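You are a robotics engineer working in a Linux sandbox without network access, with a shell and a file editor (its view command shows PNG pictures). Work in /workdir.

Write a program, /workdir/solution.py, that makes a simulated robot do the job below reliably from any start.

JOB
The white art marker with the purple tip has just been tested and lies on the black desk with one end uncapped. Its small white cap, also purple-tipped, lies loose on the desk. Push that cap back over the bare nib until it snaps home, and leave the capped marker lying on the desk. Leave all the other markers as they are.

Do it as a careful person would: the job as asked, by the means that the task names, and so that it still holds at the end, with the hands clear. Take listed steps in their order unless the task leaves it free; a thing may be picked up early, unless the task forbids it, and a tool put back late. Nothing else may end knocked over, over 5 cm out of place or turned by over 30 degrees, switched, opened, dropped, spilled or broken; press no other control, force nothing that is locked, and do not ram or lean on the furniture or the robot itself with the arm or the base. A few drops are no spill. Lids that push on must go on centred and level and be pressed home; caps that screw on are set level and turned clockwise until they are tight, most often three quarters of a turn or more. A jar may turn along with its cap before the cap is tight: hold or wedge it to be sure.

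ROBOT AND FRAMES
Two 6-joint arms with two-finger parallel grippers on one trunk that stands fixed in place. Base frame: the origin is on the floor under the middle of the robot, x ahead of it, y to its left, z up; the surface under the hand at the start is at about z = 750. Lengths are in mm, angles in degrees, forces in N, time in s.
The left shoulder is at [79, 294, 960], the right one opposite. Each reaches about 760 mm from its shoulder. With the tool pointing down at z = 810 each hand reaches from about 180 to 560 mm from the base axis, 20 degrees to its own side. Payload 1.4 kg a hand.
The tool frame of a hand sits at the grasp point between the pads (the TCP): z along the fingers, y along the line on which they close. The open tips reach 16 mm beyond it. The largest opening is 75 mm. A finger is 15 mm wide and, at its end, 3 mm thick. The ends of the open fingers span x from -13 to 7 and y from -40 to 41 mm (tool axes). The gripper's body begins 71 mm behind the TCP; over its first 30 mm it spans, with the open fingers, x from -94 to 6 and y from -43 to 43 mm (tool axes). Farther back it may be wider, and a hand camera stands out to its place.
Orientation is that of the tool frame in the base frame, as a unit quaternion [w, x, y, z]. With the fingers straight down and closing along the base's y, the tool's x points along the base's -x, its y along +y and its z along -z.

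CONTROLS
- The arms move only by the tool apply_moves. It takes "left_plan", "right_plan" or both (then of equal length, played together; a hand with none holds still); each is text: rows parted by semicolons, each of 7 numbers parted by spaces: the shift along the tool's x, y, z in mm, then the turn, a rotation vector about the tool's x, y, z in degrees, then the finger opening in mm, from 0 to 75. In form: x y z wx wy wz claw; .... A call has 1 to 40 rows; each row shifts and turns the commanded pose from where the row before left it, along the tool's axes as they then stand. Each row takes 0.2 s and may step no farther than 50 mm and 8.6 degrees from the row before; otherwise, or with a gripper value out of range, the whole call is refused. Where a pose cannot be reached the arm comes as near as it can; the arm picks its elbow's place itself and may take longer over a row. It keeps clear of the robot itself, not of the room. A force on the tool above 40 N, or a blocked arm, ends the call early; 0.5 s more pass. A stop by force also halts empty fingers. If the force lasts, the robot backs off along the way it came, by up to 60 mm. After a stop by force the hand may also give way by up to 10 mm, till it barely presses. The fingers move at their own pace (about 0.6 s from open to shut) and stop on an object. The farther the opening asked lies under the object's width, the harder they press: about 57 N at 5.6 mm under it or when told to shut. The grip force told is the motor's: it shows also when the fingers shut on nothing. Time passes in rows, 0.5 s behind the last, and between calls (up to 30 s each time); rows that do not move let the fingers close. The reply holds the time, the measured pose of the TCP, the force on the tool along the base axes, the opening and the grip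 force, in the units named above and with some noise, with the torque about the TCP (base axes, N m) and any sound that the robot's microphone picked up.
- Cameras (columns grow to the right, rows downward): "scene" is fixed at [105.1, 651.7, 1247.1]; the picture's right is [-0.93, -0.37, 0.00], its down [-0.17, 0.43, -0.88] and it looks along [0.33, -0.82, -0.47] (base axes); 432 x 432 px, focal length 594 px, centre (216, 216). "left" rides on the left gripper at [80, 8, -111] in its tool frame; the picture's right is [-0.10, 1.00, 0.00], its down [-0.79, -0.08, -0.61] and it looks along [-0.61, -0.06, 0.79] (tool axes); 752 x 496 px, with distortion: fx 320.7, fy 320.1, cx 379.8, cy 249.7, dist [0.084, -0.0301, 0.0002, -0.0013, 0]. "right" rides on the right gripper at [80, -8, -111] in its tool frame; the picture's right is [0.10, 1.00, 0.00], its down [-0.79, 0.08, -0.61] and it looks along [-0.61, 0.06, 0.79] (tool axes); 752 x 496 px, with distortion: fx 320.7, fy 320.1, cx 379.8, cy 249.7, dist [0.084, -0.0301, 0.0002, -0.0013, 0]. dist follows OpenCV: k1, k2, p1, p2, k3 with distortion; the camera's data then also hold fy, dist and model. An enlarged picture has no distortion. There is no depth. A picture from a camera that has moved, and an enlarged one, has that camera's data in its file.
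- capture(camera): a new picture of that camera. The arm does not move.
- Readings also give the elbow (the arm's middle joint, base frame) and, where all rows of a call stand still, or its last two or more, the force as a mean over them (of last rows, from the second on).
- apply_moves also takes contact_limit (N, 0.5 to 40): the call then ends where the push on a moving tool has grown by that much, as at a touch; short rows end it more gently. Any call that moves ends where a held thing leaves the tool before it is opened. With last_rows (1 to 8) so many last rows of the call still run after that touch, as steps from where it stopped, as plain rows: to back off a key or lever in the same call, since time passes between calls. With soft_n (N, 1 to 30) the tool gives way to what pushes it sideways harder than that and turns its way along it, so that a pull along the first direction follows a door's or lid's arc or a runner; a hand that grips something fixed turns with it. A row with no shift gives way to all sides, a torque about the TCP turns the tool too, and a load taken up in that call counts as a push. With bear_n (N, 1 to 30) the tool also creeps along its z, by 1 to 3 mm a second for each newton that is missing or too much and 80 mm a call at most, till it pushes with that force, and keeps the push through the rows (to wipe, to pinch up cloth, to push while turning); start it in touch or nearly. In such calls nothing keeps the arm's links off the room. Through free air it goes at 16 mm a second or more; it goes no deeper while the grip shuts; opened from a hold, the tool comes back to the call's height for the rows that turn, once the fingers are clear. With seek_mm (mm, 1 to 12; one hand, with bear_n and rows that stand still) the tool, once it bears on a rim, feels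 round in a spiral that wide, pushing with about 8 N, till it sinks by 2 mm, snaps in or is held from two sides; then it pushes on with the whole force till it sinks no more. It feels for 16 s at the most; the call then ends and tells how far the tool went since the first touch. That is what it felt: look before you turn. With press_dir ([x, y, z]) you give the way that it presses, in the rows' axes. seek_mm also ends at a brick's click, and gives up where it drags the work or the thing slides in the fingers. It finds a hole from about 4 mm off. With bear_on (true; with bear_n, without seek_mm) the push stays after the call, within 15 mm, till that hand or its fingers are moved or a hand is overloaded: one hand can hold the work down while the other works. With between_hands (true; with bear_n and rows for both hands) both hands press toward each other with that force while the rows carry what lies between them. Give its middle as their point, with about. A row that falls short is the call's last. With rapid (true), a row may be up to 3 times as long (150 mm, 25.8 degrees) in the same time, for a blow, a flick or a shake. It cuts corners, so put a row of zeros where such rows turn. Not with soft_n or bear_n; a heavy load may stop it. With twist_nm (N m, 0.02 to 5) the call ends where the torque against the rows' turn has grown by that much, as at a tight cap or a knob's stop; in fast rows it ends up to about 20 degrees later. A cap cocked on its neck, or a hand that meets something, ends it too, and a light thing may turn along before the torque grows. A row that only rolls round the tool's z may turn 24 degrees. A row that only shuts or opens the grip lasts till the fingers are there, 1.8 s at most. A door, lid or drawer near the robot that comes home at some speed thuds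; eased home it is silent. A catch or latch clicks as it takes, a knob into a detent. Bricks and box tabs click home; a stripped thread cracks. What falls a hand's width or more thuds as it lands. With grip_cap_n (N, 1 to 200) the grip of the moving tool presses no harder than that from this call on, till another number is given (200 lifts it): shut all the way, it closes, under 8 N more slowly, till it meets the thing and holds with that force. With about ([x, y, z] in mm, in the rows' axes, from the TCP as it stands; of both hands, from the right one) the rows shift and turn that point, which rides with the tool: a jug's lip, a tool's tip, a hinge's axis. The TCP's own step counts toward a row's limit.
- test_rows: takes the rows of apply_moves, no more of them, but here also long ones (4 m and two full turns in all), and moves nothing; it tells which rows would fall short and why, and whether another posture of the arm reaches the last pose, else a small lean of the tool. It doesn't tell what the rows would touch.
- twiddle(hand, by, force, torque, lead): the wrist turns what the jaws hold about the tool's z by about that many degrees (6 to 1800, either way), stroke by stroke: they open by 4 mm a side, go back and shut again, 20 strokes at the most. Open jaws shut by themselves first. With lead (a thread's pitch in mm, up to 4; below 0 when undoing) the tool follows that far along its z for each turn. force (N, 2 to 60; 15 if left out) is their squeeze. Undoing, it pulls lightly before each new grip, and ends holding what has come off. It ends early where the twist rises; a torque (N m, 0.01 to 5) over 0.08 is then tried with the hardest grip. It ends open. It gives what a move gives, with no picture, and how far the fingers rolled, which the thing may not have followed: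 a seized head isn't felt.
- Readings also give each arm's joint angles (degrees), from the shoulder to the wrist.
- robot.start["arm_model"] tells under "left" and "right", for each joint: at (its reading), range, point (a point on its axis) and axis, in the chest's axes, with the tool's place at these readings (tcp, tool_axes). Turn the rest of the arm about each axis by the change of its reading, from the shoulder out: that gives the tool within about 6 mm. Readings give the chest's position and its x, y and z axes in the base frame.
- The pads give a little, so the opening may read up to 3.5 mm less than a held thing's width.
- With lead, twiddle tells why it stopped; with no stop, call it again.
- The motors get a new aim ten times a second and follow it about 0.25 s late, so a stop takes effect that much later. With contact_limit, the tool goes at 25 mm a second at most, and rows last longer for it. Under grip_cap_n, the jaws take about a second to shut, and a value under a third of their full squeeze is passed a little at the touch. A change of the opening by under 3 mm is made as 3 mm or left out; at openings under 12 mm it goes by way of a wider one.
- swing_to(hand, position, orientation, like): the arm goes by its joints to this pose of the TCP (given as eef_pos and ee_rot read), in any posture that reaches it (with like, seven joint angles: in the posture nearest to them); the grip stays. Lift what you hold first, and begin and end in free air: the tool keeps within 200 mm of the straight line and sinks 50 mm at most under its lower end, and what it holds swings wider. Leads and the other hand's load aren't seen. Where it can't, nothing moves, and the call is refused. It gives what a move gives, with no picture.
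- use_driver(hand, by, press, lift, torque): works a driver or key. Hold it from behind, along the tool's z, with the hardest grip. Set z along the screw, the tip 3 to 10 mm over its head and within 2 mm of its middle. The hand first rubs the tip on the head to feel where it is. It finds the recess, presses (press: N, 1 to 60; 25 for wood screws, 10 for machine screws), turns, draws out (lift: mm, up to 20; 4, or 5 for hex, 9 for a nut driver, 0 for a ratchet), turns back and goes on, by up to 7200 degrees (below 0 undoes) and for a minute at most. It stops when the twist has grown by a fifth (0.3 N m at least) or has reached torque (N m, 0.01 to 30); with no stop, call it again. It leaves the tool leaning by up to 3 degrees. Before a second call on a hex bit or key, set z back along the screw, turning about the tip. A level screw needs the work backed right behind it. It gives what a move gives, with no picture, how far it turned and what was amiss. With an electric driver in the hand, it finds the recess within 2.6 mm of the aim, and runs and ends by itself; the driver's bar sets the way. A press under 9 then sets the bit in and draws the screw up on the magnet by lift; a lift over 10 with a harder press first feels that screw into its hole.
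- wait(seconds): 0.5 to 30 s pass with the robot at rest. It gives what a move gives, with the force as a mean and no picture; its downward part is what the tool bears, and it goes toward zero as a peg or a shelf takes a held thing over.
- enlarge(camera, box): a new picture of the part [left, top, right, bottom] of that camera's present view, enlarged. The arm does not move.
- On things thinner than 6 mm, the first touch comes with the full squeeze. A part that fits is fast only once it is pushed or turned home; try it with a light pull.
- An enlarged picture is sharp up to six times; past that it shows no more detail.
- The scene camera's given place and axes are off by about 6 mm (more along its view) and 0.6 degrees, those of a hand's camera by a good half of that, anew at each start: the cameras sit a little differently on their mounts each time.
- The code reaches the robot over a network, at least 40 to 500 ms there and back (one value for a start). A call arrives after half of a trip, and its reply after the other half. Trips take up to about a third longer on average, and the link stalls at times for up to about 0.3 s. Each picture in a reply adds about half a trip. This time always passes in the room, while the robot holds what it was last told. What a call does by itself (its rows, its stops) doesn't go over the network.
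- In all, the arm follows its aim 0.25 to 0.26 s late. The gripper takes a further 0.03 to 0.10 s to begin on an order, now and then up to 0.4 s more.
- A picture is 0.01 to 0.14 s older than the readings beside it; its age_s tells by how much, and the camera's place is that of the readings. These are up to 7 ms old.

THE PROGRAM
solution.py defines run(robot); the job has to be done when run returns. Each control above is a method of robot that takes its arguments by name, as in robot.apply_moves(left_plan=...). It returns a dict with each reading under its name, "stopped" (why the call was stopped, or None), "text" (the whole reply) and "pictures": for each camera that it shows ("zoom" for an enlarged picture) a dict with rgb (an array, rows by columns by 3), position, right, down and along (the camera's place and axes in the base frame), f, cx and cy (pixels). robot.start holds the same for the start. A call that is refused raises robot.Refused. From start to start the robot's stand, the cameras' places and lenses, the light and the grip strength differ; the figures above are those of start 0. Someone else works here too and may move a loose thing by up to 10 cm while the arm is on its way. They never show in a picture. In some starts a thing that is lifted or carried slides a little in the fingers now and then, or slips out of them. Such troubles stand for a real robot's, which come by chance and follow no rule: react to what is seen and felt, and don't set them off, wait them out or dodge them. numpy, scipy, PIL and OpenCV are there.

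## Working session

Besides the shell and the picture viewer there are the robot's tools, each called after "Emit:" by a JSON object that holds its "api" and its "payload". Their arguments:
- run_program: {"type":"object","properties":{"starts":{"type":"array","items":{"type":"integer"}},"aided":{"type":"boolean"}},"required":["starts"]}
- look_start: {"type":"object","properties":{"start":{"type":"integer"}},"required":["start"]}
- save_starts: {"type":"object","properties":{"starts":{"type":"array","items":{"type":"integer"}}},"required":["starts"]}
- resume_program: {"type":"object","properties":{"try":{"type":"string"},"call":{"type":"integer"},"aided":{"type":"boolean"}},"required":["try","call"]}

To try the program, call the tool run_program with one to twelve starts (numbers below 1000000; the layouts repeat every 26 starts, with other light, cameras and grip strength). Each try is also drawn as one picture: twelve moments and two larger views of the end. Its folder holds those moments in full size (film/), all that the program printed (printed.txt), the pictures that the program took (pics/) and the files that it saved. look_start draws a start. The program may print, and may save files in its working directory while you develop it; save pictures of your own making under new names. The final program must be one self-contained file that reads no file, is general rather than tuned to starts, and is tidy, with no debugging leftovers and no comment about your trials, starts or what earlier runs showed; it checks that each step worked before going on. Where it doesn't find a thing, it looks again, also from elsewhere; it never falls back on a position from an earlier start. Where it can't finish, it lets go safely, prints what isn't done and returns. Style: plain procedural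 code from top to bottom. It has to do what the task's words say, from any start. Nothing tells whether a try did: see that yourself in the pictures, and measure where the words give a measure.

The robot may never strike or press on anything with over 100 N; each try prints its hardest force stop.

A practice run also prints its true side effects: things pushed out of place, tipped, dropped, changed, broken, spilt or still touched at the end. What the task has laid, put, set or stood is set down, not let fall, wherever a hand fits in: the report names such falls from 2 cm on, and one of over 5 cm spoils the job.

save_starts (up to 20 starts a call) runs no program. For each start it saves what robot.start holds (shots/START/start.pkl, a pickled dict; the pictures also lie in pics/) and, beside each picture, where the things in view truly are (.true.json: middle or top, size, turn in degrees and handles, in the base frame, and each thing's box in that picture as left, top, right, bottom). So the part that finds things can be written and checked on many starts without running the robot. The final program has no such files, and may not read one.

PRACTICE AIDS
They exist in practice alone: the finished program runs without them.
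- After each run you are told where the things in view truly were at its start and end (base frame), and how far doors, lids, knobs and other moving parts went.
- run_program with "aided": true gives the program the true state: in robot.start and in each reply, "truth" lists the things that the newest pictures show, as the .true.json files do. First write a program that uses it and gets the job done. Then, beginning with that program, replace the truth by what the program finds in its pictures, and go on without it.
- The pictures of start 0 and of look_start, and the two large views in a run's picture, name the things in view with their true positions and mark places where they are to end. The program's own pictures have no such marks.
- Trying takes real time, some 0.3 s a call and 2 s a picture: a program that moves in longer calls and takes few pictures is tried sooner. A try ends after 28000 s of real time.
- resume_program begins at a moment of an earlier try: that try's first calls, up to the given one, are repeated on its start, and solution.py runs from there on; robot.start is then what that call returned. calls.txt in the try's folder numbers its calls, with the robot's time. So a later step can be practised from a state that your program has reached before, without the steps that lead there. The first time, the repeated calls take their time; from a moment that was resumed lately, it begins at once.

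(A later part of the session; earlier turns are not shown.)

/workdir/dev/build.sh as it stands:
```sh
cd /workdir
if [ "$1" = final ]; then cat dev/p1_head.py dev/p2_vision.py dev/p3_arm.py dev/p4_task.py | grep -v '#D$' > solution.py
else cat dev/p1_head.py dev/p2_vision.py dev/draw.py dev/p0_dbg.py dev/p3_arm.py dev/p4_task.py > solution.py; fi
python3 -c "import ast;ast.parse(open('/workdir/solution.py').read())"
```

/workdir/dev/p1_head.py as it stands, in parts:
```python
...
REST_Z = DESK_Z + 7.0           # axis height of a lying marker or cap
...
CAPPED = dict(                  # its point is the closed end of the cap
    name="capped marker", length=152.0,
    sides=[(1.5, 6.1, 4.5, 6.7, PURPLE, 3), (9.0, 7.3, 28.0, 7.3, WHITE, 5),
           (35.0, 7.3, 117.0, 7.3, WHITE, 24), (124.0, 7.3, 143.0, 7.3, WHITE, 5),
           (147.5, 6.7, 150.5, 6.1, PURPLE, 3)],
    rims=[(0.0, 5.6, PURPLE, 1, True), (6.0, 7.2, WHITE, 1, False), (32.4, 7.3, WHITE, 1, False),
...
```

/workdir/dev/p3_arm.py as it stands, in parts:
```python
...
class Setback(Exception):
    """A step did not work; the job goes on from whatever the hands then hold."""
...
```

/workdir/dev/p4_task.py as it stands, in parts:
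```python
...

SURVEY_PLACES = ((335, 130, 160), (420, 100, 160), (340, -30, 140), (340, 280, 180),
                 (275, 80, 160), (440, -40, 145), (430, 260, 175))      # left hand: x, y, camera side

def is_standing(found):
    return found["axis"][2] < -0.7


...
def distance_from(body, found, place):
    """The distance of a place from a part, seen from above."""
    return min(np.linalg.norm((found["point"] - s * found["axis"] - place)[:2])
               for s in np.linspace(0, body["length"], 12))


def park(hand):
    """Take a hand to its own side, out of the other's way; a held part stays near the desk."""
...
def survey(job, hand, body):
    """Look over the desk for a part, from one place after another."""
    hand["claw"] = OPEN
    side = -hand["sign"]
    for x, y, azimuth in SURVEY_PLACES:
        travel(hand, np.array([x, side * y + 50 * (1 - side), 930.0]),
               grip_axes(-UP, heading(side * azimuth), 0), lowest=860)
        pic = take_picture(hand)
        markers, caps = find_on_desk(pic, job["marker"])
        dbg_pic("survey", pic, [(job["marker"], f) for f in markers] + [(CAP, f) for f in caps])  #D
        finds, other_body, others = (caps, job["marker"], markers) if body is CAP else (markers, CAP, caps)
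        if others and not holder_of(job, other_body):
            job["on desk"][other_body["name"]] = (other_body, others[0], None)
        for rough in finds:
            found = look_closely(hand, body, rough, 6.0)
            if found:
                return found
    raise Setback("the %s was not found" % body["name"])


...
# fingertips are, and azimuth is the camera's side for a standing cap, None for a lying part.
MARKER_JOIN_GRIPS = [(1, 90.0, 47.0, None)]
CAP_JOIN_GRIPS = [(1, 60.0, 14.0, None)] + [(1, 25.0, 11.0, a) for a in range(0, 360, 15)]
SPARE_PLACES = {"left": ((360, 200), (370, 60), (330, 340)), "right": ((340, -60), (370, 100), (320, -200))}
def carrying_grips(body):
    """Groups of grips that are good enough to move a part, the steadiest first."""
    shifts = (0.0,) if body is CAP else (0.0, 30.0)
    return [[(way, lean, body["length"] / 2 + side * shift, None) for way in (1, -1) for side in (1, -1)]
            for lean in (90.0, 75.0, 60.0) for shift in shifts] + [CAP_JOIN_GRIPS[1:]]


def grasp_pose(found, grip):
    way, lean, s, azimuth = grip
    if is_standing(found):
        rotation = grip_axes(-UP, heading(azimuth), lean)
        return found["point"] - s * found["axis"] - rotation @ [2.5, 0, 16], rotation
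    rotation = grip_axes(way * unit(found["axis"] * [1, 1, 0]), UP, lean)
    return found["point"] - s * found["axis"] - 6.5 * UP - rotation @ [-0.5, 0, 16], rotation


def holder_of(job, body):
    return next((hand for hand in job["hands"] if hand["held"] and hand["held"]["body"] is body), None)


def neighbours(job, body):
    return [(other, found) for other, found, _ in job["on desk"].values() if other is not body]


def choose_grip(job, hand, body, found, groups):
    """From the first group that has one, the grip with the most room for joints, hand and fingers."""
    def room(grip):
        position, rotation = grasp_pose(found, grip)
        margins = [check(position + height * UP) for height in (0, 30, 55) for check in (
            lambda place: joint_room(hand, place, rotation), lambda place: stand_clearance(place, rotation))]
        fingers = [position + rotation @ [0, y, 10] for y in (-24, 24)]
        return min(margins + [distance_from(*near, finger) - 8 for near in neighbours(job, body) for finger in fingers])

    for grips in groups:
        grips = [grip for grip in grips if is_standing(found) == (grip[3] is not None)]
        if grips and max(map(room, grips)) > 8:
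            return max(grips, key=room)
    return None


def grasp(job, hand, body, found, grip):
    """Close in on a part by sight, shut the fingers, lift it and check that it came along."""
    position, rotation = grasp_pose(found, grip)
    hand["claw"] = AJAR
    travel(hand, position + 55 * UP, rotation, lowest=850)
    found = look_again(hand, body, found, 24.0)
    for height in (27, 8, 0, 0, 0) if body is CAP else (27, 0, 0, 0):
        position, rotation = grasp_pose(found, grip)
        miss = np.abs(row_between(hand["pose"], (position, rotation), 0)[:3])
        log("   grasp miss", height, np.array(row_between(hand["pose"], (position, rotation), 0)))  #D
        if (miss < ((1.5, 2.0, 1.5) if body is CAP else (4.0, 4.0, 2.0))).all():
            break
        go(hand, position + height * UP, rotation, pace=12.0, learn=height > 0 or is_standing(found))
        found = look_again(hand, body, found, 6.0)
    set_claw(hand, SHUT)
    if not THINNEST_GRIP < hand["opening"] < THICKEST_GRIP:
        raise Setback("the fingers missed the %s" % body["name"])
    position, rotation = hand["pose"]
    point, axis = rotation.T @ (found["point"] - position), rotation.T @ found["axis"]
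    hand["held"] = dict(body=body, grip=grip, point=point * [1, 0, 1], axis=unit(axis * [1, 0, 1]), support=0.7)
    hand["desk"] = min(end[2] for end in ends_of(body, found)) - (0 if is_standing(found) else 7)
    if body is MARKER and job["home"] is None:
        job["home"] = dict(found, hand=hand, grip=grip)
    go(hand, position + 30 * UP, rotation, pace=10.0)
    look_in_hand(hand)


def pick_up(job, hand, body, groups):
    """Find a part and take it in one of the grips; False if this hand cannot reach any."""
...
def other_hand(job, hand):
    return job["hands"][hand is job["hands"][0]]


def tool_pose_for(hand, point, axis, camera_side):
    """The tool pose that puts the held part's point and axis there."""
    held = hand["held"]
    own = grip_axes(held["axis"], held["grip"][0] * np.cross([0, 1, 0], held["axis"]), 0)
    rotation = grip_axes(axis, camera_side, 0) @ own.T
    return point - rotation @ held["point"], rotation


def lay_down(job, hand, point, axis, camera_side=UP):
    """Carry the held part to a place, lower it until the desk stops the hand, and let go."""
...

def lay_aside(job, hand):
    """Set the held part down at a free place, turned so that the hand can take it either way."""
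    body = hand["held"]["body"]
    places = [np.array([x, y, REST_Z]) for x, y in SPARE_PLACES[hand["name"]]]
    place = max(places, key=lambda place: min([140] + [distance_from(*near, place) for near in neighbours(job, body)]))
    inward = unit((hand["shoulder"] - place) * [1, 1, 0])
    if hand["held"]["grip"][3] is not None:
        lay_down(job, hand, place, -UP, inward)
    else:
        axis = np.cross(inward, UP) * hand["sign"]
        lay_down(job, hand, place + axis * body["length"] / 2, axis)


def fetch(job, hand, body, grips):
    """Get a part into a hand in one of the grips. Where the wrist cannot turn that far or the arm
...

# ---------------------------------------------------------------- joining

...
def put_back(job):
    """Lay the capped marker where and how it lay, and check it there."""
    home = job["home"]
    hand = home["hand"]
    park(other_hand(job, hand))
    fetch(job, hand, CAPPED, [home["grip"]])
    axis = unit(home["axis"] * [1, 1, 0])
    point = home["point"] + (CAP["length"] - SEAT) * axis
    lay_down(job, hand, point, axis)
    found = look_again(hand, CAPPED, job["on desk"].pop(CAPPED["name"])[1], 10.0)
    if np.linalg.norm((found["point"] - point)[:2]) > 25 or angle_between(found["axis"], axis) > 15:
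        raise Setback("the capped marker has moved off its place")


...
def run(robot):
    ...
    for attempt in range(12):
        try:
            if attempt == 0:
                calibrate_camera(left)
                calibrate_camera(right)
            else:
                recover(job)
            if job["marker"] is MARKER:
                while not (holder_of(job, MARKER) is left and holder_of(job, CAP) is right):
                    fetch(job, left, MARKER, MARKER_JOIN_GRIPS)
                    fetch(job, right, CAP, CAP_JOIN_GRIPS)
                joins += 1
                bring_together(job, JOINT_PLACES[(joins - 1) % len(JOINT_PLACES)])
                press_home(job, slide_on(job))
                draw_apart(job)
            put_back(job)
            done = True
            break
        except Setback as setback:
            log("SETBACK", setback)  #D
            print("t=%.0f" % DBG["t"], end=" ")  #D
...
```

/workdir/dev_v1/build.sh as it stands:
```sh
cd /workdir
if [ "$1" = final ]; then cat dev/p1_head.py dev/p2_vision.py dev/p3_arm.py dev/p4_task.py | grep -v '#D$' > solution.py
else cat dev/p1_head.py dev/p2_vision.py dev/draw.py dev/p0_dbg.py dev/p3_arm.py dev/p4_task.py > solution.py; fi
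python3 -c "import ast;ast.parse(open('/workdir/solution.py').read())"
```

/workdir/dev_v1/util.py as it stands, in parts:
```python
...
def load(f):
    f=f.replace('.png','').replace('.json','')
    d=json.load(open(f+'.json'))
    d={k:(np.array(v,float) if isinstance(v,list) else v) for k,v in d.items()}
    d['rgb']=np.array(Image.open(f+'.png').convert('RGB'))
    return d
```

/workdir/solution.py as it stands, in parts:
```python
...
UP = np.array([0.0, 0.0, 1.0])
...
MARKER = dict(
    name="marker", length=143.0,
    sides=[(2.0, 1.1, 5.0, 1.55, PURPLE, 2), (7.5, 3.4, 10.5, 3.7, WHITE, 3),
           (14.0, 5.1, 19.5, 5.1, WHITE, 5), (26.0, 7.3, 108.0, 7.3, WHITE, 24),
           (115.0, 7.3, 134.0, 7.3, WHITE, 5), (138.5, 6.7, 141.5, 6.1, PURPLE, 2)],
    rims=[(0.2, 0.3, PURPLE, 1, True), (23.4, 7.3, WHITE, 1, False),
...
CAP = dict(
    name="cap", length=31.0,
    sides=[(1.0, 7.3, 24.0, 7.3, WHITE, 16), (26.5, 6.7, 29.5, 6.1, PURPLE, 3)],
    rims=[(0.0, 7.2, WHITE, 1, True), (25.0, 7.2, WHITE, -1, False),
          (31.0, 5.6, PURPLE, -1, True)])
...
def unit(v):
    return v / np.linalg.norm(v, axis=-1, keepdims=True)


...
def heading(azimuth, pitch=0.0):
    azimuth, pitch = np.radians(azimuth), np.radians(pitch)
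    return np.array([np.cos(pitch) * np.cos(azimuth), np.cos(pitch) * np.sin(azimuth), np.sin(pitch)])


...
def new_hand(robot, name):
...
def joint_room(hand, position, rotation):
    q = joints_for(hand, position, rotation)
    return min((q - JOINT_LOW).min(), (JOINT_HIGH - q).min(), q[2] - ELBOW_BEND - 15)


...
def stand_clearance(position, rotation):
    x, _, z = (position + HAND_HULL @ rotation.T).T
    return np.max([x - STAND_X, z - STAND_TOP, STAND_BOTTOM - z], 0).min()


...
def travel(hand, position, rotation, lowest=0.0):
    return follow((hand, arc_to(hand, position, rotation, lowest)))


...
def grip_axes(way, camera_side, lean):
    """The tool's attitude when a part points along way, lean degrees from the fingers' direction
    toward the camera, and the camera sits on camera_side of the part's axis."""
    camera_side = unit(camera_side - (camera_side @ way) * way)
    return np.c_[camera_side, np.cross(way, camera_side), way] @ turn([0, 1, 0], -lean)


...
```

```bash
cd /workdir
python3 - <<'EOF'
p='dev/p4_task.py'; s=open(p).read()
old=s[s.index('SURVEY_PLACES ='):s.index('def is_standing')]
new='''SURVEY_PLACES = {       # x, y and the camera's side of the hand
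    "left": ((335, 130, 180), (425, 130, 180), (340, -20, 150), (360, 290, 180), (280, 100, 180), (450, 230, 150)),
    "right": ((360, -30, 180), (425, -90, 185), (340, 30, 230), (285, -30, 180), (340, -200, 180), (340, 20, 260))}


'''
s=s.replace(old,new)
s=s.replace('''    side = -hand["sign"]
    for x, y, azimuth in SURVEY_PLACES:
        travel(hand, np.array([x, side * y + 50 * (1 - side), 930.0]),
               grip_axes(-UP, heading(side * azimuth), 0), lowest=860)
''','''    for x, y, azimuth in SURVEY_PLACES[hand["name"]]:
        travel(hand, np.array([x, y, 925.0]), grip_axes(-UP, heading(azimuth), 0), lowest=860)
''')
s=s.replace('''                while not (holder_of(job, MARKER) is left and holder_of(job, CAP) is right):
                    fetch(job, left, MARKER, MARKER_JOIN_GRIPS)
                    fetch(job, right, CAP, CAP_JOIN_GRIPS)
''','''                fetch(job, left, MARKER, MARKER_JOIN_GRIPS)
                fetch(job, right, CAP, CAP_JOIN_GRIPS)
                fetch(job, left, MARKER, MARKER_JOIN_GRIPS)     # in case it was laid aside meanwhile
''')
open(p,'w').write(s)
EOF
bash dev/build.sh
cat > dev/t_reach.py <<'EOF'
import sys, pickle, types, os
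sys.path.insert(0,'/workdir'); os.chdir('/tmp')
from solution import *
robot=types.SimpleNamespace(start=pickle.load(open('/workdir/shots/0/start.pkl','rb')))
L,R=new_hand(robot,'left'),new_hand(robot,'right')
job={"hands":(L,R),"marker":MARKER,"on desk":{}}
if __name__=="__main__":
  for h in (L,R):
    for x,y,a in SURVEY_PLACES[h['name']]:
        p,r=np.array([x,y,925.]),grip_axes(-UP,heading(a),0)
        print(h['name'],x,y,a,'room %.0f stand %.0f'%(joint_room(h,p,r),stand_clearance(p,r)))
    for x,y in SPARE_PLACES[h['name']]:
        place=np.array([x,y,757.]); inward=unit((h['shoulder']-place)*[1,1,0]); axis=np.cross(inward,UP)*h['sign']
        for body,gr in ((MARKER,MARKER_JOIN_GRIPS),(CAP,CAP_JOIN_GRIPS)):
            f=dict(point=place+axis*body['length']/2,axis=axis)
            print('  spare',x,y,body['name'],[ (g['name'],choose_grip(job,g,body,f,[gr]+carrying_grips(body))) for g in (L,R)])
  print('marker map: J join grip by left, l other grip by left, r right only, . none')
  for az in (0,):
    for x in range(230,520,25):
        row=''
        for y in range(-40,300,20):
            f=dict(point=np.array([x,y,757.])+heading(az)*71,axis=heading(az))
            g=choose_grip(job,L,MARKER,f,[MARKER_JOIN_GRIPS]+carrying_grips(MARKER))
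            row+= 'J' if g in MARKER_JOIN_GRIPS else ('l' if g[1]==90 else 'k') if g else 'r' if choose_grip(job,R,MARKER,f,carrying_grips(MARKER)) else '.'
        print(x,row)
  print('standing cap')
  for x in range(230,520,25):
        row=''
        for y in range(-160,300,20):
            f=dict(point=np.array([x,y,750.]),axis=-UP)
            g=choose_grip(job,R,CAP,f,[CAP_JOIN_GRIPS])
            row+= 'J' if g else 'l' if choose_grip(job,L,CAP,f,carrying_grips(CAP)) else '.'
        print(x,row)
  print('lying cap: count of 12 headings: J / right other / left only')
  for x in range(250,520,50):
        row=''
        for y in range(-160,300,60):
            c=[0,0,0]
            for az in range(0,360,30):
                f=dict(point=np.array([x,y,757.]),axis=heading(az))
                g=choose_grip(job,R,CAP,f,[CAP_JOIN_GRIPS]+carrying_grips(CAP))
                if g in CAP_JOIN_GRIPS: c[0]+=1
                elif g: c[1]+=1
                elif choose_grip(job,L,CAP,f,carrying_grips(CAP)): c[2]+=1
            row+=' %2d/%2d/%2d'%tuple(c)
        print(x,row)
EOF
python3 dev/t_reach.py
```

```text
left 335 130 180 room 21 stand 125
left 425 130 180 room 11 stand 143
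left 340 -20 150 room 5 stand 125
left 360 290 180 room 23 stand 125
left 280 100 180 room 23 stand 101
left 450 230 150 room 12 stand 169
  spare 360 200 marker [('left', (1, 90.0, 47.0, None)), ('right', None)]
  spare 360 200 cap [('left', (1, 60.0, 14.0, None)), ('right', None)]
  spare 370 60 marker [('left', (1, 90.0, 47.0, None)), ('right', (1, 90.0, 47.0, None))]
  spare 370 60 cap [('left', (1, 60.0, 14.0, None)), ('right', None)]
  spare 330 340 marker [('left', (1, 90.0, 47.0, None)), ('right', None)]
  spare 330 340 cap [('left', (1, 60.0, 14.0, None)), ('right', None)]
right 360 -30 180 room 12 stand 125
right 425 -90 185 room 7 stand 141
right 340 30 230 room 2 stand 116
right 285 -30 180 room 19 stand 101
right 340 -200 180 room 23 stand 125
right 340 20 260 room 6 stand 108
  spare 340 -60 marker [('left', (1, 90.0, 47.0, None)), ('right', (1, 90.0, 47.0, None))]
  spare 340 -60 cap [('left', (1, 90.0, 15.5, None)), ('right', (1, 60.0, 14.0, None))]
  spare 370 100 marker [('left', (1, 90.0, 47.0, None)), ('right', (1, 90.0, 47.0, None))]
  spare 370 100 cap [('left', (1, 90.0, 15.5, None)), ('right', (-1, 90.0, 15.5, None))]
  spare 320 -200 marker [('left', None), ('right', (1, 90.0, 47.0, None))]
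  spare 320 -200 cap [('left', None), ('right', (1, 60.0, 14.0, None))]
marker map: J join grip by left, l other grip by left, r right only, . none
230 kkkkkkkkkkkkkkkkk
255 kkkkkkkkkkkkkkkkk
280 lllllllllllllllll
305 lllllllllllllllll
330 lllllllllllllllll
355 lllllllllllllllll
380 lllllllllllllllll
405 lllllllllllllllll
430 lllllllllllllllll
455 rrlllllllllllllll
480 r...lllllllllllll
505 ......lllllllllll
standing cap
230 .......................
255 JJJJJJJJJJJJJJJJJJJJJll
280 JJJJJJJJJJJJJJJJJJJJlll
305 JJJJJJJJJJJJJJJJJJJJlll
330 JJJJJJJJJJJJJJJJJJJllll
355 JJJJJJJJJJJJJJJJJJlllll
380 JJJJJJJJJJJJJJJJJJlllll
405 JJJJJJJJJJJJJJJJJllllll
430 JJJJJJJJJJJJJJJJlllllll
455 JJJJJJJJJJJJJJJllllllll
480 JJJJJJJJJJJJJJlllllllll
505 JJJJJJJJJJJJlllllllllll
lying cap: count of 12 headings: J / right other / left only
250   7/ 5/ 0  7/ 5/ 0  3/ 7/ 2  2/ 8/ 2  2/ 4/ 6  1/ 2/ 9  0/ 0/12  0/ 0/12
300   7/ 5/ 0  5/ 7/ 0  2/10/ 0  2/10/ 0  2/ 9/ 1  1/ 2/ 9  0/ 0/12  0/ 0/12
350   6/ 6/ 0  6/ 6/ 0  4/ 8/ 0  3/ 9/ 0  2/ 6/ 4  1/ 1/10  1/ 0/11  0/ 0/12
400   5/ 7/ 0  4/ 8/ 0  3/ 9/ 0  2/ 8/ 2  2/ 2/ 8  1/ 1/10  0/ 0/12  0/ 0/12
450   3/ 9/ 0  4/ 8/ 0  4/ 5/ 2  2/ 2/ 6  0/ 1/11  0/ 0/12  0/ 0/12  0/ 0/12
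500   2/ 8/ 0  2/ 6/ 0  2/ 3/ 2  1/ 1/ 3  0/ 0/ 5  0/ 0/10  0/ 0/12  0/ 0/12
```

```bash
cd /workdir
python3 - <<'EOF'
p='dev/p4_task.py'; s=open(p).read()
old=s[s.index('MARKER_JOIN_GRIPS ='):s.index('def grasp_pose')]
new='''# Grips come in groups, the steadiest first.
STANDING_GRIPS = [[(1, lean, 11.0, azimuth) for azimuth in range(0, 360, 15)] for lean in (25.0, 40.0, 12.0)]
CAP_JOIN_GRIPS = [[(1, 60.0, 14.0, None)]] + STANDING_GRIPS
MARKER_JOIN_GRIPS = [[(1, 90.0, 47.0, None)]]
SPARE_PLACES = {"left": ((360, 200), (370, 60), (330, 340)), "right": ((340, -50), (330, 30), (320, -200))}


def carrying_grips(body):
    """Grips that are good enough to move a part."""
    shifts = (0.0,) if body is CAP else (0.0, 30.0)
    return [[(way, lean, body["length"] / 2 + side * shift, None) for way in (1, -1) for side in (1, -1)]
            for lean in (90.0, 75.0, 60.0) for shift in shifts] + STANDING_GRIPS


'''
s=s.replace(old,new)
old=s[s.index('def choose_grip'):s.index('def grasp(')]
new='''def room_at(hand, position, rotation):
    """The least room, in degrees or mm, that the joints and the hand have at a pose and above it."""
    places = [position + height * UP for height in (0, 30, 55)]
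    return min(min(joint_room(hand, place, rotation), stand_clearance(place, rotation) - 4) for place in places)


def choose_grip(job, hand, body, found, groups):
    """From the first group that has one, the grip with the most room, also between things."""
    def room(grip):
        position, rotation = grasp_pose(found, grip)
        fingers = [position + rotation @ [0, y, 10] for y in (-24, 24)]
        gaps = [distance_from(*near, finger) - 12 for near in neighbours(job, body) for finger in fingers]
        return min([room_at(hand, position, rotation)] + gaps)

    for grips in groups:
        grips = [grip for grip in grips if is_standing(found) == (grip[3] is not None)]
        if grips and max(map(room, grips)) > 5:
            return max(grips, key=room)
    return None


'''
s=s.replace(old,new)
old=s[s.index('def lay_aside'):s.index('# ---------------------------------------------------------------- joining')]
new='''def lay_aside(job, hand, taker):
    """Set the held part down at a free place, turned so that the taker can grip it either way."""
    body = hand["held"]["body"]
    choices = []
    for x, y in SPARE_PLACES[taker["name"]]:
        place = np.array([x, y, REST_Z])
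        if hand["held"]["grip"][3] is None:
            across = unit(np.cross(taker["shoulder"] - place, UP)) * taker["sign"]
            poses = [(place + axis * body["length"] / 2, axis, UP) for axis in (across, -across)]
        else:
            poses = [(place, -UP, hand["shoulder"] - place)]
        free = min([140] + [distance_from(*near, place) for near in neighbours(job, body)])
        choices += [(room_at(hand, *tool_pose_for(hand, *pose)) > 3, free, pose) for pose in poses]
    lay_down(job, hand, *max(choices, key=lambda choice: choice[:2])[2])


def fetch(job, hand, body, groups):
    """Get a part into a hand in one of the grips. Where the wrist cannot turn that far or the arm
    cannot reach, the part is first taken some other way and set down at a better place."""
    other = other_hand(job, hand)
    for _ in range(8):
        holder = holder_of(job, body)
        if holder is hand and any(hand["held"]["grip"] in grips for grips in groups):
            return
        if holder:
            park(other_hand(job, holder))
            lay_aside(job, holder, hand)
        elif not pick_up(job, hand, body, groups + carrying_grips(body)):
            if other["held"]:
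                park(hand)
                lay_aside(job, other, other)
            if not pick_up(job, other, body, carrying_grips(body)):
                break
    raise Setback("the %s could not be taken in a useful grip" % body["name"])


'''
s=s.replace(old,new)
s=s.replace('fetch(job, hand, CAPPED, [home["grip"]])','fetch(job, hand, CAPPED, [[home["grip"]]])')
s=s.replace('''                lay_aside(job, hand)
            park(hand)''','''                lay_aside(job, hand, hand)
            park(hand)''')
s=s.replace('''((335, 130, 180), (425, 130, 180), (340, -20, 150), (360, 290, 180), (280, 100, 180), (450, 230, 150))''','''((335, 130, 180), (425, 130, 180), (340, 10, 150), (360, 290, 180), (280, 100, 180), (450, 230, 150))''')
s=s.replace('''((360, -30, 180), (425, -90, 185), (340, 30, 230), (285, -30, 180), (340, -200, 180), (340, 20, 260))''','''((360, -30, 180), (425, -100, 185), (330, 0, 230), (285, -30, 180), (340, -200, 180), (340, 10, 260))''')
open(p,'w').write(s)
p='dev/t_reach.py'; s=open(p).read()
s=s.replace('[gr]+carry','gr+carry').replace('[MARKER_JOIN_GRIPS]','MARKER_JOIN_GRIPS').replace('[CAP_JOIN_GRIPS]','CAP_JOIN_GRIPS').replace('g in MARKER_JOIN_GRIPS','g in sum(MARKER_JOIN_GRIPS,[])').replace('g in CAP_JOIN_GRIPS','g in sum(CAP_JOIN_GRIPS,[])')
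open(p,'w').write(s)
EOF
bash dev/build.sh; python3 dev/t_reach.py | sed -n '10,80p'
```

```text
  spare 370 60 cap [('left', (1, 60.0, 14.0, None)), ('right', None)]
  spare 330 340 marker [('left', (1, 90.0, 47.0, None)), ('right', None)]
  spare 330 340 cap [('left', (1, 60.0, 14.0, None)), ('right', None)]
right 360 -30 180 room 12 stand 125
right 425 -100 185 room 8 stand 141
right 330 0 230 room 10 stand 106
right 285 -30 180 room 19 stand 101
right 340 -200 180 room 23 stand 125
right 340 10 260 room 8 stand 108
  spare 340 -50 marker [('left', (1, 90.0, 47.0, None)), ('right', (1, 90.0, 47.0, None))]
  spare 340 -50 cap [('left', (1, 90.0, 15.5, None)), ('right', (1, 60.0, 14.0, None))]
  spare 330 30 marker [('left', (1, 90.0, 47.0, None)), ('right', (1, 90.0, 47.0, None))]
  spare 330 30 cap [('left', (1, 90.0, 15.5, None)), ('right', (1, 60.0, 14.0, None))]
  spare 320 -200 marker [('left', None), ('right', (1, 90.0, 47.0, None))]
  spare 320 -200 cap [('left', None), ('right', (1, 60.0, 14.0, None))]
marker map: J join grip by left, l other grip by left, r right only, . none
230 kkkkkkkkkkkkkkkkk
255 kkkkkkkkkkkkkkkkk
280 lllllllllllllllll
305 lllllllllllllllll
330 lllllllllllllllll
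355 lllllllllllllllll
380 lllllllllllllllll
405 lllllllllllllllll
430 lllllllllllllllll
455 rrlllllllllllllll
480 rr.llllllllllllll
505 .....llllllllllll
standing cap
230 ..l...........J........
255 JJJJJJJJJJJJJJJJJJJJJJJ
280 JJJJJJJJJJJJJJJJJJJJJJJ
305 JJJJJJJJJJJJJJJJJJJJJJJ
330 JJJJJJJJJJJJJJJJJJJJJJJ
355 JJJJJJJJJJJJJJJJJJJJJJl
380 JJJJJJJJJJJJJJJJJJJJJJl
405 JJJJJJJJJJJJJJJJJJJJJll
430 JJJJJJJJJJJJJJJJJJJJlll
455 JJJJJJJJJJJJJJJJJJJllll
480 JJJJJJJJJJJJJJJJJJlllll
505 JJJJJJJJJJJJJJJJJllllll
lying cap: count of 12 headings: J / right other / left only
250   7/ 5/ 0  7/ 5/ 0  4/ 8/ 0  3/ 7/ 2  2/ 5/ 5  1/ 2/ 9  0/ 0/12  0/ 0/12
300   7/ 5/ 0  5/ 7/ 0  2/10/ 0  2/10/ 0  2/ 9/ 1  1/ 3/ 8  0/ 0/12  0/ 0/12
350   5/ 7/ 0  5/ 7/ 0  3/ 9/ 0  2/10/ 0  1/ 8/ 3  1/ 1/10  1/ 2/ 9  0/ 0/12
400   5/ 7/ 0  4/ 8/ 0  4/ 8/ 0  2/ 8/ 2  2/ 2/ 8  1/ 1/10  0/ 0/12  0/ 0/12
450   4/ 8/ 0  4/ 8/ 0  4/ 5/ 2  2/ 2/ 7  1/ 1/10  0/ 0/12  0/ 0/12  0/ 0/12
500   2/ 8/ 0  3/ 5/ 0  2/ 4/ 2  1/ 1/ 3  0/ 0/ 7  0/ 0/10  0/ 0/12  0/ 0/12
```

Emit:
{"api": "run_program", "payload": {"starts": [2,3,4,5,6,8], "aided": true}}

```text
start 2: the program ran to its end; ended at 242 s after 146 calls; force stops 0; side effects: none; picture: runs/008_start2/film.png
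truly, at the start (base frame, mm): purple-tipped art marker middle [350.0, 80.0, 757.0], turned -90.0 degrees; fine end cap middle [330.0, -40.0, 765.0], turned -90.0 degrees; chisel end cap middle [290.0, 80.0, 757.0], turned 90.0 degrees; spare paper sheet middle [525.0, -201.0, 750.0], its own corners [[423.0, -50.0, 750.0], [418.0, -347.0, 750.0], [628.0, -351.0, 750.0], [633.0, -54.0, 750.0]], 100% lying open; paper sheet middle [528.0, -198.0, 750.0], its own corners [[423.0, -50.0, 750.0], [423.0, -347.0, 752.0], [633.0, -346.0, 752.0], [633.0, -49.0, 750.0]], 100% lying open; small whiteboard middle [545.0, 512.0, 754.0], turned -87.0 degrees; chisel end cap middle [651.0, -136.0, 757.0], turned 93.0 degrees; chisel end cap middle [651.0, -152.0, 757.0], turned 92.0 degrees; chisel end cap middle [650.0, -120.0, 757.0], turned 94.0 degrees; chisel end cap middle [651.0, -168.0, 757.0], turned 92.0 degrees; chisel end cap middle [650.0, -104.0, 757.0], turned 94.0 degrees; chisel end cap middle [650.0, -88.0, 757.0], turned 94.0 degrees; chisel end cap middle [651.0, -200.0, 757.0], turned 92.0 degrees; chisel end cap middle [654.0, -184.0, 757.0], turned 92.0 degrees; chisel end cap middle [649.0, -56.0, 757.0], turned 94.0 degrees; chisel end cap middle [652.0, -216.0, 757.0], turned 92.0 degrees
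truly, at the end (base frame, mm): purple-tipped art marker middle [350.0, 83.0, 757.0], turned -89.0 degrees; fine end cap middle [435.0, 127.0, 758.0], turned 48.0 degrees; spare paper sheet middle [525.0, -201.0, 750.0], its own corners [[423.0, -50.0, 750.0], [418.0, -347.0, 750.0], [628.0, -351.0, 750.0], [633.0, -54.0, 750.0]], 100% lying open; paper sheet middle [528.0, -198.0, 750.0], its own corners [[423.0, -50.0, 750.0], [423.0, -347.0, 752.0], [633.0, -346.0, 752.0], [633.0, -49.0, 750.0]], 100% lying open; front pen pot middle [530.0, -478.0, 807.0], turned -55.0 degrees; chisel end cap middle [290.0, 82.0, 757.0], turned 91.0 degrees; small whiteboard middle [545.0, 512.0, 754.0], turned -87.0 degrees; back pen pot middle [627.0, -458.0, 807.0], turned -70.0 degrees; navy-capped Dolmiska whiteboard marker middle [628.0, -473.0, 816.0], turned -90.0 degrees; chisel end cap middle [650.0, -296.0, 757.0], turned 91.0 degrees; chisel end cap middle [650.0, -280.0, 757.0], turned 91.0 degrees; chisel end cap middle [650.0, -264.0, 757.0], turned 91.0 degrees; chisel end cap middle [651.0, -248.0, 757.0], turned 91.0 degrees; chisel end cap middle [652.0, -232.0, 757.0], turned 91.0 degrees; chisel end cap middle [652.0, -216.0, 757.0], turned 92.0 degrees; marker cap middle [653.0, -481.0, 868.0], turned -90.0 degrees
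The cap is home and the marker lies on the desk.

start 3: the program ran to its end; ended at 201 s after 146 calls; force stops 0; side effects: none; picture: runs/008_start3/film.png
truly, at the start (base frame, mm): purple-tipped art marker middle [350.0, 130.0, 757.0], turned -90.0 degrees; fine end cap middle [330.0, 10.0, 765.0], turned -90.0 degrees; chisel end cap middle [290.0, 130.0, 757.0], turned 90.0 degrees; spare paper sheet middle [525.0, -151.0, 750.0], its own corners [[423.0, 0.0, 750.0], [418.0, -297.0, 750.0], [628.0, -301.0, 750.0], [633.0, -4.0, 750.0]], 100% lying open; paper sheet middle [528.0, -148.0, 750.0], its own corners [[423.0, 0.0, 750.0], [423.0, -297.0, 752.0], [633.0, -296.0, 752.0], [633.0, 1.0, 750.0]], 100% lying open; chisel end cap middle [650.0, -70.0, 757.0], turned 94.0 degrees; chisel end cap middle [650.0, -54.0, 757.0], turned 94.0 degrees; chisel end cap middle [650.0, -38.0, 757.0], turned 94.0 degrees; chisel end cap middle [651.0, -86.0, 757.0], turned 93.0 degrees; chisel end cap middle [651.0, -102.0, 757.0], turned 92.0 degrees; chisel end cap middle [649.0, -6.0, 757.0], turned 94.0 degrees; chisel end cap middle [651.0, -118.0, 757.0], turned 92.0 degrees; chisel end cap middle [654.0, -134.0, 757.0], turned 92.0 degrees; chisel end cap middle [651.0, -150.0, 757.0], turned 92.0 degrees; chisel end cap middle [653.0, -166.0, 757.0], turned 92.0 degrees
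truly, at the end (base frame, mm): purple-tipped art marker middle [350.0, 129.0, 757.0], turned -90.0 degrees; fine end cap middle [410.0, 129.0, 757.0], turned -90.0 degrees; chisel end cap middle [290.0, 129.0, 757.0], turned 90.0 degrees; front pen pot middle [530.0, -428.0, 807.0], turned -55.0 degrees; spare paper sheet middle [525.0, -151.0, 750.0], its own corners [[423.0, 0.0, 750.0], [418.0, -297.0, 750.0], [628.0, -301.0, 750.0], [633.0, -4.0, 750.0]], 100% lying open; paper sheet middle [528.0, -148.0, 750.0], its own corners [[423.0, 0.0, 750.0], [423.0, -297.0, 752.0], [633.0, -296.0, 752.0], [633.0, 1.0, 750.0]], 100% lying open; back pen pot middle [627.0, -408.0, 807.0], turned -70.0 degrees; marker cap middle [653.0, -431.0, 868.0], turned -90.0 degrees; chisel end cap middle [650.0, -246.0, 757.0], turned 91.0 degrees; chisel end cap middle [650.0, -230.0, 757.0], turned 91.0 degrees; chisel end cap middle [650.0, -214.0, 757.0], turned 91.0 degrees; small whiteboard middle [545.0, 562.0, 754.0], turned -87.0 degrees; chisel end cap middle [651.0, -198.0, 757.0], turned 91.0 degrees; red-capped Inkwold pocket-clip whiteboard marker middle [699.0, -279.0, 758.0], turned -89.0 degrees; black-capped Inkwold pocket-clip whiteboard marker middle [704.0, -296.0, 758.0], turned -89.0 degrees; blue-capped Inkwold pocket-clip whiteboard marker middle [704.0, -261.0, 758.0], turned -89.0 degrees
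The cap is home and the marker lies on the desk.

start 4: the program ran to its end; ended at 218 s after 160 calls; force stops 0; side effects: none; picture: runs/008_start4/film.png
truly, at the start (base frame, mm): purple-tipped art marker middle [400.0, 80.0, 757.0], turned -90.0 degrees; chisel end cap middle [340.0, 80.0, 757.0], turned 90.0 degrees; fine end cap middle [380.0, -40.0, 765.0], turned -90.0 degrees; spare paper sheet middle [575.0, -200.0, 750.0], its own corners [[473.0, -50.0, 750.0], [468.0, -347.0, 750.0], [678.0, -351.0, 750.0], [683.0, -54.0, 750.0]], 100% lying open; paper sheet middle [578.0, -198.0, 750.0], its own corners [[473.0, -50.0, 750.0], [474.0, -347.0, 752.0], [683.0, -346.0, 752.0], [683.0, -49.0, 750.0]], 100% lying open; chisel end cap middle [699.0, -56.0, 757.0], turned 94.0 degrees; chisel end cap middle [700.0, -88.0, 757.0], turned 94.0 degrees; chisel end cap middle [700.0, -104.0, 757.0], turned 94.0 degrees; chisel end cap middle [700.0, -120.0, 757.0], turned 94.0 degrees; chisel end cap middle [701.0, -136.0, 757.0], turned 93.0 degrees; chisel end cap middle [701.0, -152.0, 757.0], turned 92.0 degrees; chisel end cap middle [701.0, -168.0, 757.0], turned 92.0 degrees; black-capped Inkwold whiteboard marker middle [746.0, -17.0, 758.0], turned -86.0 degrees; chisel end cap middle [704.0, -184.0, 757.0], turned 92.0 degrees; chisel end cap middle [701.0, -200.0, 757.0], turned 92.0 degrees
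truly, at the end (base frame, mm): purple-tipped art marker middle [401.0, 84.0, 757.0], turned -90.0 degrees; chisel end cap middle [341.0, 83.0, 757.0], turned 90.0 degrees; fine end cap middle [461.0, 84.0, 757.0], turned -90.0 degrees; spare paper sheet middle [575.0, -200.0, 750.0], its own corners [[473.0, -50.0, 750.0], [468.0, -347.0, 750.0], [678.0, -351.0, 750.0], [683.0, -54.0, 750.0]], 100% lying open; paper sheet middle [578.0, -198.0, 750.0], its own corners [[473.0, -50.0, 750.0], [474.0, -347.0, 752.0], [683.0, -346.0, 752.0], [683.0, -49.0, 750.0]], 100% lying open; front pen pot middle [580.0, -478.0, 807.0], turned -55.0 degrees; small whiteboard middle [595.0, 512.0, 754.0], turned -87.0 degrees; back pen pot middle [678.0, -457.0, 807.0], turned -70.0 degrees; navy-capped Dolmiska whiteboard marker middle [678.0, -473.0, 816.0], turned -90.0 degrees; chisel end cap middle [700.0, -296.0, 757.0], turned 91.0 degrees; chisel end cap middle [700.0, -280.0, 757.0], turned 91.0 degrees; marker cap middle [703.0, -481.0, 868.0], turned -90.0 degrees; red-capped Inkwold pocket-clip whiteboard marker middle [749.0, -328.0, 758.0], turned -89.0 degrees; blue-capped Inkwold pocket-clip whiteboard marker middle [754.0, -311.0, 758.0], turned -89.0 degrees; black-capped Inkwold pocket-clip whiteboard marker middle [754.0, -346.0, 758.0], turned -89.0 degrees
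The cap is home and the marker lies on the desk.

start 5: the program ran to its end; ended at 211 s after 169 calls; force stops 0; side effects: none; picture: runs/008_start5/film.png
truly, at the start (base frame, mm): purple-tipped art marker middle [350.0, 80.0, 757.0], turned -90.0 degrees; fine end cap middle [330.0, -40.0, 765.0], turned -90.0 degrees; chisel end cap middle [290.0, 80.0, 757.0], turned 90.0 degrees; spare paper sheet middle [525.0, -201.0, 750.0], its own corners [[423.0, -50.0, 750.0], [418.0, -347.0, 750.0], [628.0, -351.0, 750.0], [633.0, -54.0, 750.0]], 100% lying open; paper sheet middle [528.0, -198.0, 750.0], its own corners [[423.0, -50.0, 750.0], [423.0, -347.0, 752.0], [633.0, -346.0, 752.0], [633.0, -49.0, 750.0]], 100% lying open; chisel end cap middle [651.0, -152.0, 757.0], turned 92.0 degrees; chisel end cap middle [651.0, -136.0, 757.0], turned 93.0 degrees; chisel end cap middle [651.0, -168.0, 757.0], turned 92.0 degrees; chisel end cap middle [650.0, -120.0, 757.0], turned 94.0 degrees; chisel end cap middle [650.0, -104.0, 757.0], turned 94.0 degrees; chisel end cap middle [651.0, -200.0, 757.0], turned 92.0 degrees; chisel end cap middle [654.0, -184.0, 757.0], turned 92.0 degrees; chisel end cap middle [650.0, -88.0, 757.0], turned 94.0 degrees; chisel end cap middle [652.0, -216.0, 757.0], turned 92.0 degrees; chisel end cap middle [652.0, -232.0, 757.0], turned 91.0 degrees; chisel end cap middle [649.0, -56.0, 757.0], turned 94.0 degrees
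truly, at the end (base frame, mm): purple-tipped art marker middle [351.0, 81.0, 757.0], turned -90.0 degrees; spare paper sheet middle [525.0, -201.0, 750.0], its own corners [[423.0, -50.0, 750.0], [418.0, -347.0, 750.0], [628.0, -351.0, 750.0], [633.0, -54.0, 750.0]], 100% lying open; paper sheet middle [528.0, -198.0, 750.0], its own corners [[423.0, -50.0, 750.0], [423.0, -347.0, 752.0], [633.0, -346.0, 752.0], [633.0, -49.0, 750.0]], 100% lying open; front pen pot middle [530.0, -478.0, 807.0], turned -55.0 degrees; chisel end cap middle [291.0, 81.0, 757.0], turned 90.0 degrees; fine end cap middle [411.0, 81.0, 757.0], turned -90.0 degrees; small whiteboard middle [545.0, 512.0, 754.0], turned -87.0 degrees; back pen pot middle [627.0, -458.0, 807.0], turned -70.0 degrees; navy-capped Dolmiska whiteboard marker middle [628.0, -473.0, 816.0], turned -90.0 degrees; chisel end cap middle [650.0, -296.0, 757.0], turned 91.0 degrees; chisel end cap middle [650.0, -280.0, 757.0], turned 91.0 degrees; chisel end cap middle [650.0, -264.0, 757.0], turned 91.0 degrees; chisel end cap middle [651.0, -248.0, 757.0], turned 91.0 degrees; chisel end cap middle [652.0, -232.0, 757.0], turned 91.0 degrees; chisel end cap middle [652.0, -216.0, 757.0], turned 92.0 degrees; marker cap middle [653.0, -481.0, 868.0], turned -90.0 degrees
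The cap is home and the marker lies on the desk.

start 6: the program ran to its end; ended at 411 s after 395 calls; force stops 0; side effects: none; picture: runs/008_start6/film.png
truly, at the start (base frame, mm): purple-tipped art marker middle [350.0, 130.0, 757.0], turned -90.0 degrees; fine end cap middle [330.0, 10.0, 765.0], turned -90.0 degrees; chisel end cap middle [290.0, 130.0, 757.0], turned 90.0 degrees; spare paper sheet middle [525.0, -151.0, 750.0], its own corners [[423.0, 0.0, 750.0], [418.0, -297.0, 750.0], [628.0, -301.0, 750.0], [633.0, -4.0, 750.0]], 100% lying open; paper sheet middle [528.0, -148.0, 750.0], its own corners [[423.0, 0.0, 750.0], [423.0, -297.0, 752.0], [633.0, -296.0, 752.0], [633.0, 1.0, 750.0]], 100% lying open; chisel end cap middle [650.0, -70.0, 757.0], turned 94.0 degrees; chisel end cap middle [651.0, -86.0, 757.0], turned 93.0 degrees; chisel end cap middle [650.0, -54.0, 757.0], turned 94.0 degrees; chisel end cap middle [651.0, -102.0, 757.0], turned 92.0 degrees; chisel end cap middle [650.0, -38.0, 757.0], turned 94.0 degrees; chisel end cap middle [651.0, -118.0, 757.0], turned 92.0 degrees; chisel end cap middle [649.0, -6.0, 757.0], turned 94.0 degrees; chisel end cap middle [654.0, -134.0, 757.0], turned 92.0 degrees; chisel end cap middle [651.0, -150.0, 757.0], turned 92.0 degrees; chisel end cap middle [653.0, -166.0, 757.0], turned 92.0 degrees; chisel end cap middle [652.0, -182.0, 757.0], turned 91.0 degrees
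truly, at the end (base frame, mm): purple-tipped art marker middle [351.0, 128.0, 757.0], turned -90.0 degrees; chisel end cap middle [291.0, 129.0, 757.0], turned 90.0 degrees; fine end cap middle [411.0, 128.0, 757.0], turned -90.0 degrees; front pen pot middle [530.0, -428.0, 807.0], turned -55.0 degrees; spare paper sheet middle [525.0, -151.0, 750.0], its own corners [[423.0, 0.0, 750.0], [418.0, -297.0, 750.0], [628.0, -301.0, 750.0], [633.0, -4.0, 750.0]], 100% lying open; paper sheet middle [528.0, -148.0, 750.0], its own corners [[423.0, 0.0, 750.0], [423.0, -297.0, 752.0], [633.0, -296.0, 752.0], [633.0, 1.0, 750.0]], 100% lying open; navy-capped Dolmiska whiteboard marker middle [628.0, -423.0, 816.0], turned -90.0 degrees; back pen pot middle [627.0, -408.0, 807.0], turned -70.0 degrees; marker cap middle [653.0, -431.0, 868.0], turned -90.0 degrees; chisel end cap middle [650.0, -246.0, 757.0], turned 91.0 degrees; chisel end cap middle [650.0, -230.0, 757.0], turned 91.0 degrees; chisel end cap middle [650.0, -214.0, 757.0], turned 91.0 degrees; small whiteboard middle [545.0, 562.0, 754.0], turned -87.0 degrees; chisel end cap middle [651.0, -198.0, 757.0], turned 91.0 degrees; chisel end cap middle [652.0, -182.0, 757.0], turned 91.0 degrees; chisel end cap middle [653.0, -166.0, 757.0], turned 92.0 degrees
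t=164 Trying again: the cap did not snap home.
t=234 Trying again: the cap did not snap home.
t=290 Trying again: the left camera does not show the cap and the nib clearly.
The cap is home and the marker lies on the desk.

start 8: the program ran to its end; ended at 227 s after 152 calls; force stops 5, the hardest at 40 N; side effects: art purple was pushed out of place; picture: runs/008_start8/film.png
truly, at the start (base frame, mm): purple-tipped art marker middle [350.0, 80.0, 757.0], turned -90.0 degrees; chisel end cap middle [290.0, 80.0, 757.0], turned 90.0 degrees; fine end cap middle [330.0, -40.0, 765.0], turned -90.0 degrees; spare paper sheet middle [525.0, -201.0, 750.0], its own corners [[423.0, -50.0, 750.0], [418.0, -347.0, 750.0], [628.0, -351.0, 750.0], [633.0, -54.0, 750.0]], 100% lying open; paper sheet middle [528.0, -198.0, 750.0], its own corners [[423.0, -50.0, 750.0], [423.0, -347.0, 752.0], [633.0, -346.0, 752.0], [633.0, -49.0, 750.0]], 100% lying open; chisel end cap middle [649.0, -56.0, 757.0], turned 94.0 degrees; chisel end cap middle [650.0, -120.0, 757.0], turned 94.0 degrees; chisel end cap middle [651.0, -136.0, 757.0], turned 93.0 degrees; chisel end cap middle [651.0, -152.0, 757.0], turned 92.0 degrees; chisel end cap middle [650.0, -104.0, 757.0], turned 94.0 degrees; chisel end cap middle [650.0, -88.0, 757.0], turned 94.0 degrees; chisel end cap middle [651.0, -168.0, 757.0], turned 92.0 degrees; black-capped Inkwold whiteboard marker middle [696.0, -17.0, 758.0], turned -86.0 degrees; chisel end cap middle [651.0, -200.0, 757.0], turned 92.0 degrees; chisel end cap middle [654.0, -184.0, 757.0], turned 92.0 degrees; chisel end cap middle [652.0, -216.0, 757.0], turned 92.0 degrees
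truly, at the end (base frame, mm): purple-tipped art marker middle [366.0, 197.0, 757.0], turned 164.0 degrees; chisel end cap middle [383.0, 255.0, 757.0], turned -16.0 degrees; fine end cap middle [418.0, -152.0, 758.0], turned 79.0 degrees; spare paper sheet middle [525.0, -201.0, 750.0], its own corners [[423.0, -50.0, 750.0], [418.0, -347.0, 750.0], [628.0, -351.0, 750.0], [633.0, -54.0, 750.0]], 100% lying open; paper sheet middle [528.0, -198.0, 750.0], its own corners [[423.0, -50.0, 750.0], [423.0, -347.0, 752.0], [633.0, -346.0, 752.0], [633.0, -49.0, 750.0]], 100% lying open; front pen pot middle [530.0, -478.0, 807.0], turned -55.0 degrees; small whiteboard middle [545.0, 512.0, 754.0], turned -87.0 degrees; back pen pot middle [627.0, -458.0, 807.0], turned -70.0 degrees; navy-capped Dolmiska whiteboard marker middle [628.0, -473.0, 816.0], turned -90.0 degrees; chisel end cap middle [650.0, -296.0, 757.0], turned 91.0 degrees; chisel end cap middle [650.0, -280.0, 757.0], turned 91.0 degrees; chisel end cap middle [650.0, -264.0, 757.0], turned 91.0 degrees; chisel end cap middle [651.0, -248.0, 757.0], turned 91.0 degrees; chisel end cap middle [652.0, -232.0, 757.0], turned 91.0 degrees; marker cap middle [653.0, -481.0, 868.0], turned -90.0 degrees; chisel end cap middle [652.0, -216.0, 757.0], turned 92.0 degrees
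t=150 Trying again: the left camera does not show the cap and the nib clearly.
t=169 Trying again: a move was refused: row 1 steps farther than a row can; nothing moved.
t=172 Trying again: a move was stopped: stopped in row 2 (right hand): the force on the tool passed its limit at 40 N (the readings are from after the stop); the commanded pose is now the measured one.
t=176 Trying again: a move was stopped: stopped in row 4 (right hand): the force on the tool passed its limit at 40 N (the readings are from after the stop); the commanded pose is now the measured one.
t=178 Trying again: a move was stopped: stopped in row 4 (right hand): the force on the tool passed its limit at 40 N (the readings are from after the stop); the commanded pose is now the measured one.
t=182 Trying again: a move was stopped: stopped in row 3 (right hand): the force on the tool passed its limit at 40 N (the readings are from after the stop); the commanded pose is now the measured one.
t=185 Trying again: a move was stopped: stopped in row 5 (right hand): the force on the tool passed its limit at 40 N (the readings are from after the stop); the commanded pose is now the measured one.
t=185 Trying again: a move was refused: row 3 steps farther than a row can; nothing moved.
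t=185 Trying again: a move was refused: row 3 steps farther than a row can; nothing moved.
t=185 Trying again: a move was refused: row 3 steps farther than a row can; nothing moved.
t=185 Trying again: a move was refused: row 3 steps farther than a row can; nothing moved.
t=185 Trying again: a move was refused: row 3 steps farther than a row can; nothing moved.
Not done: the cap is not on the marker.
```

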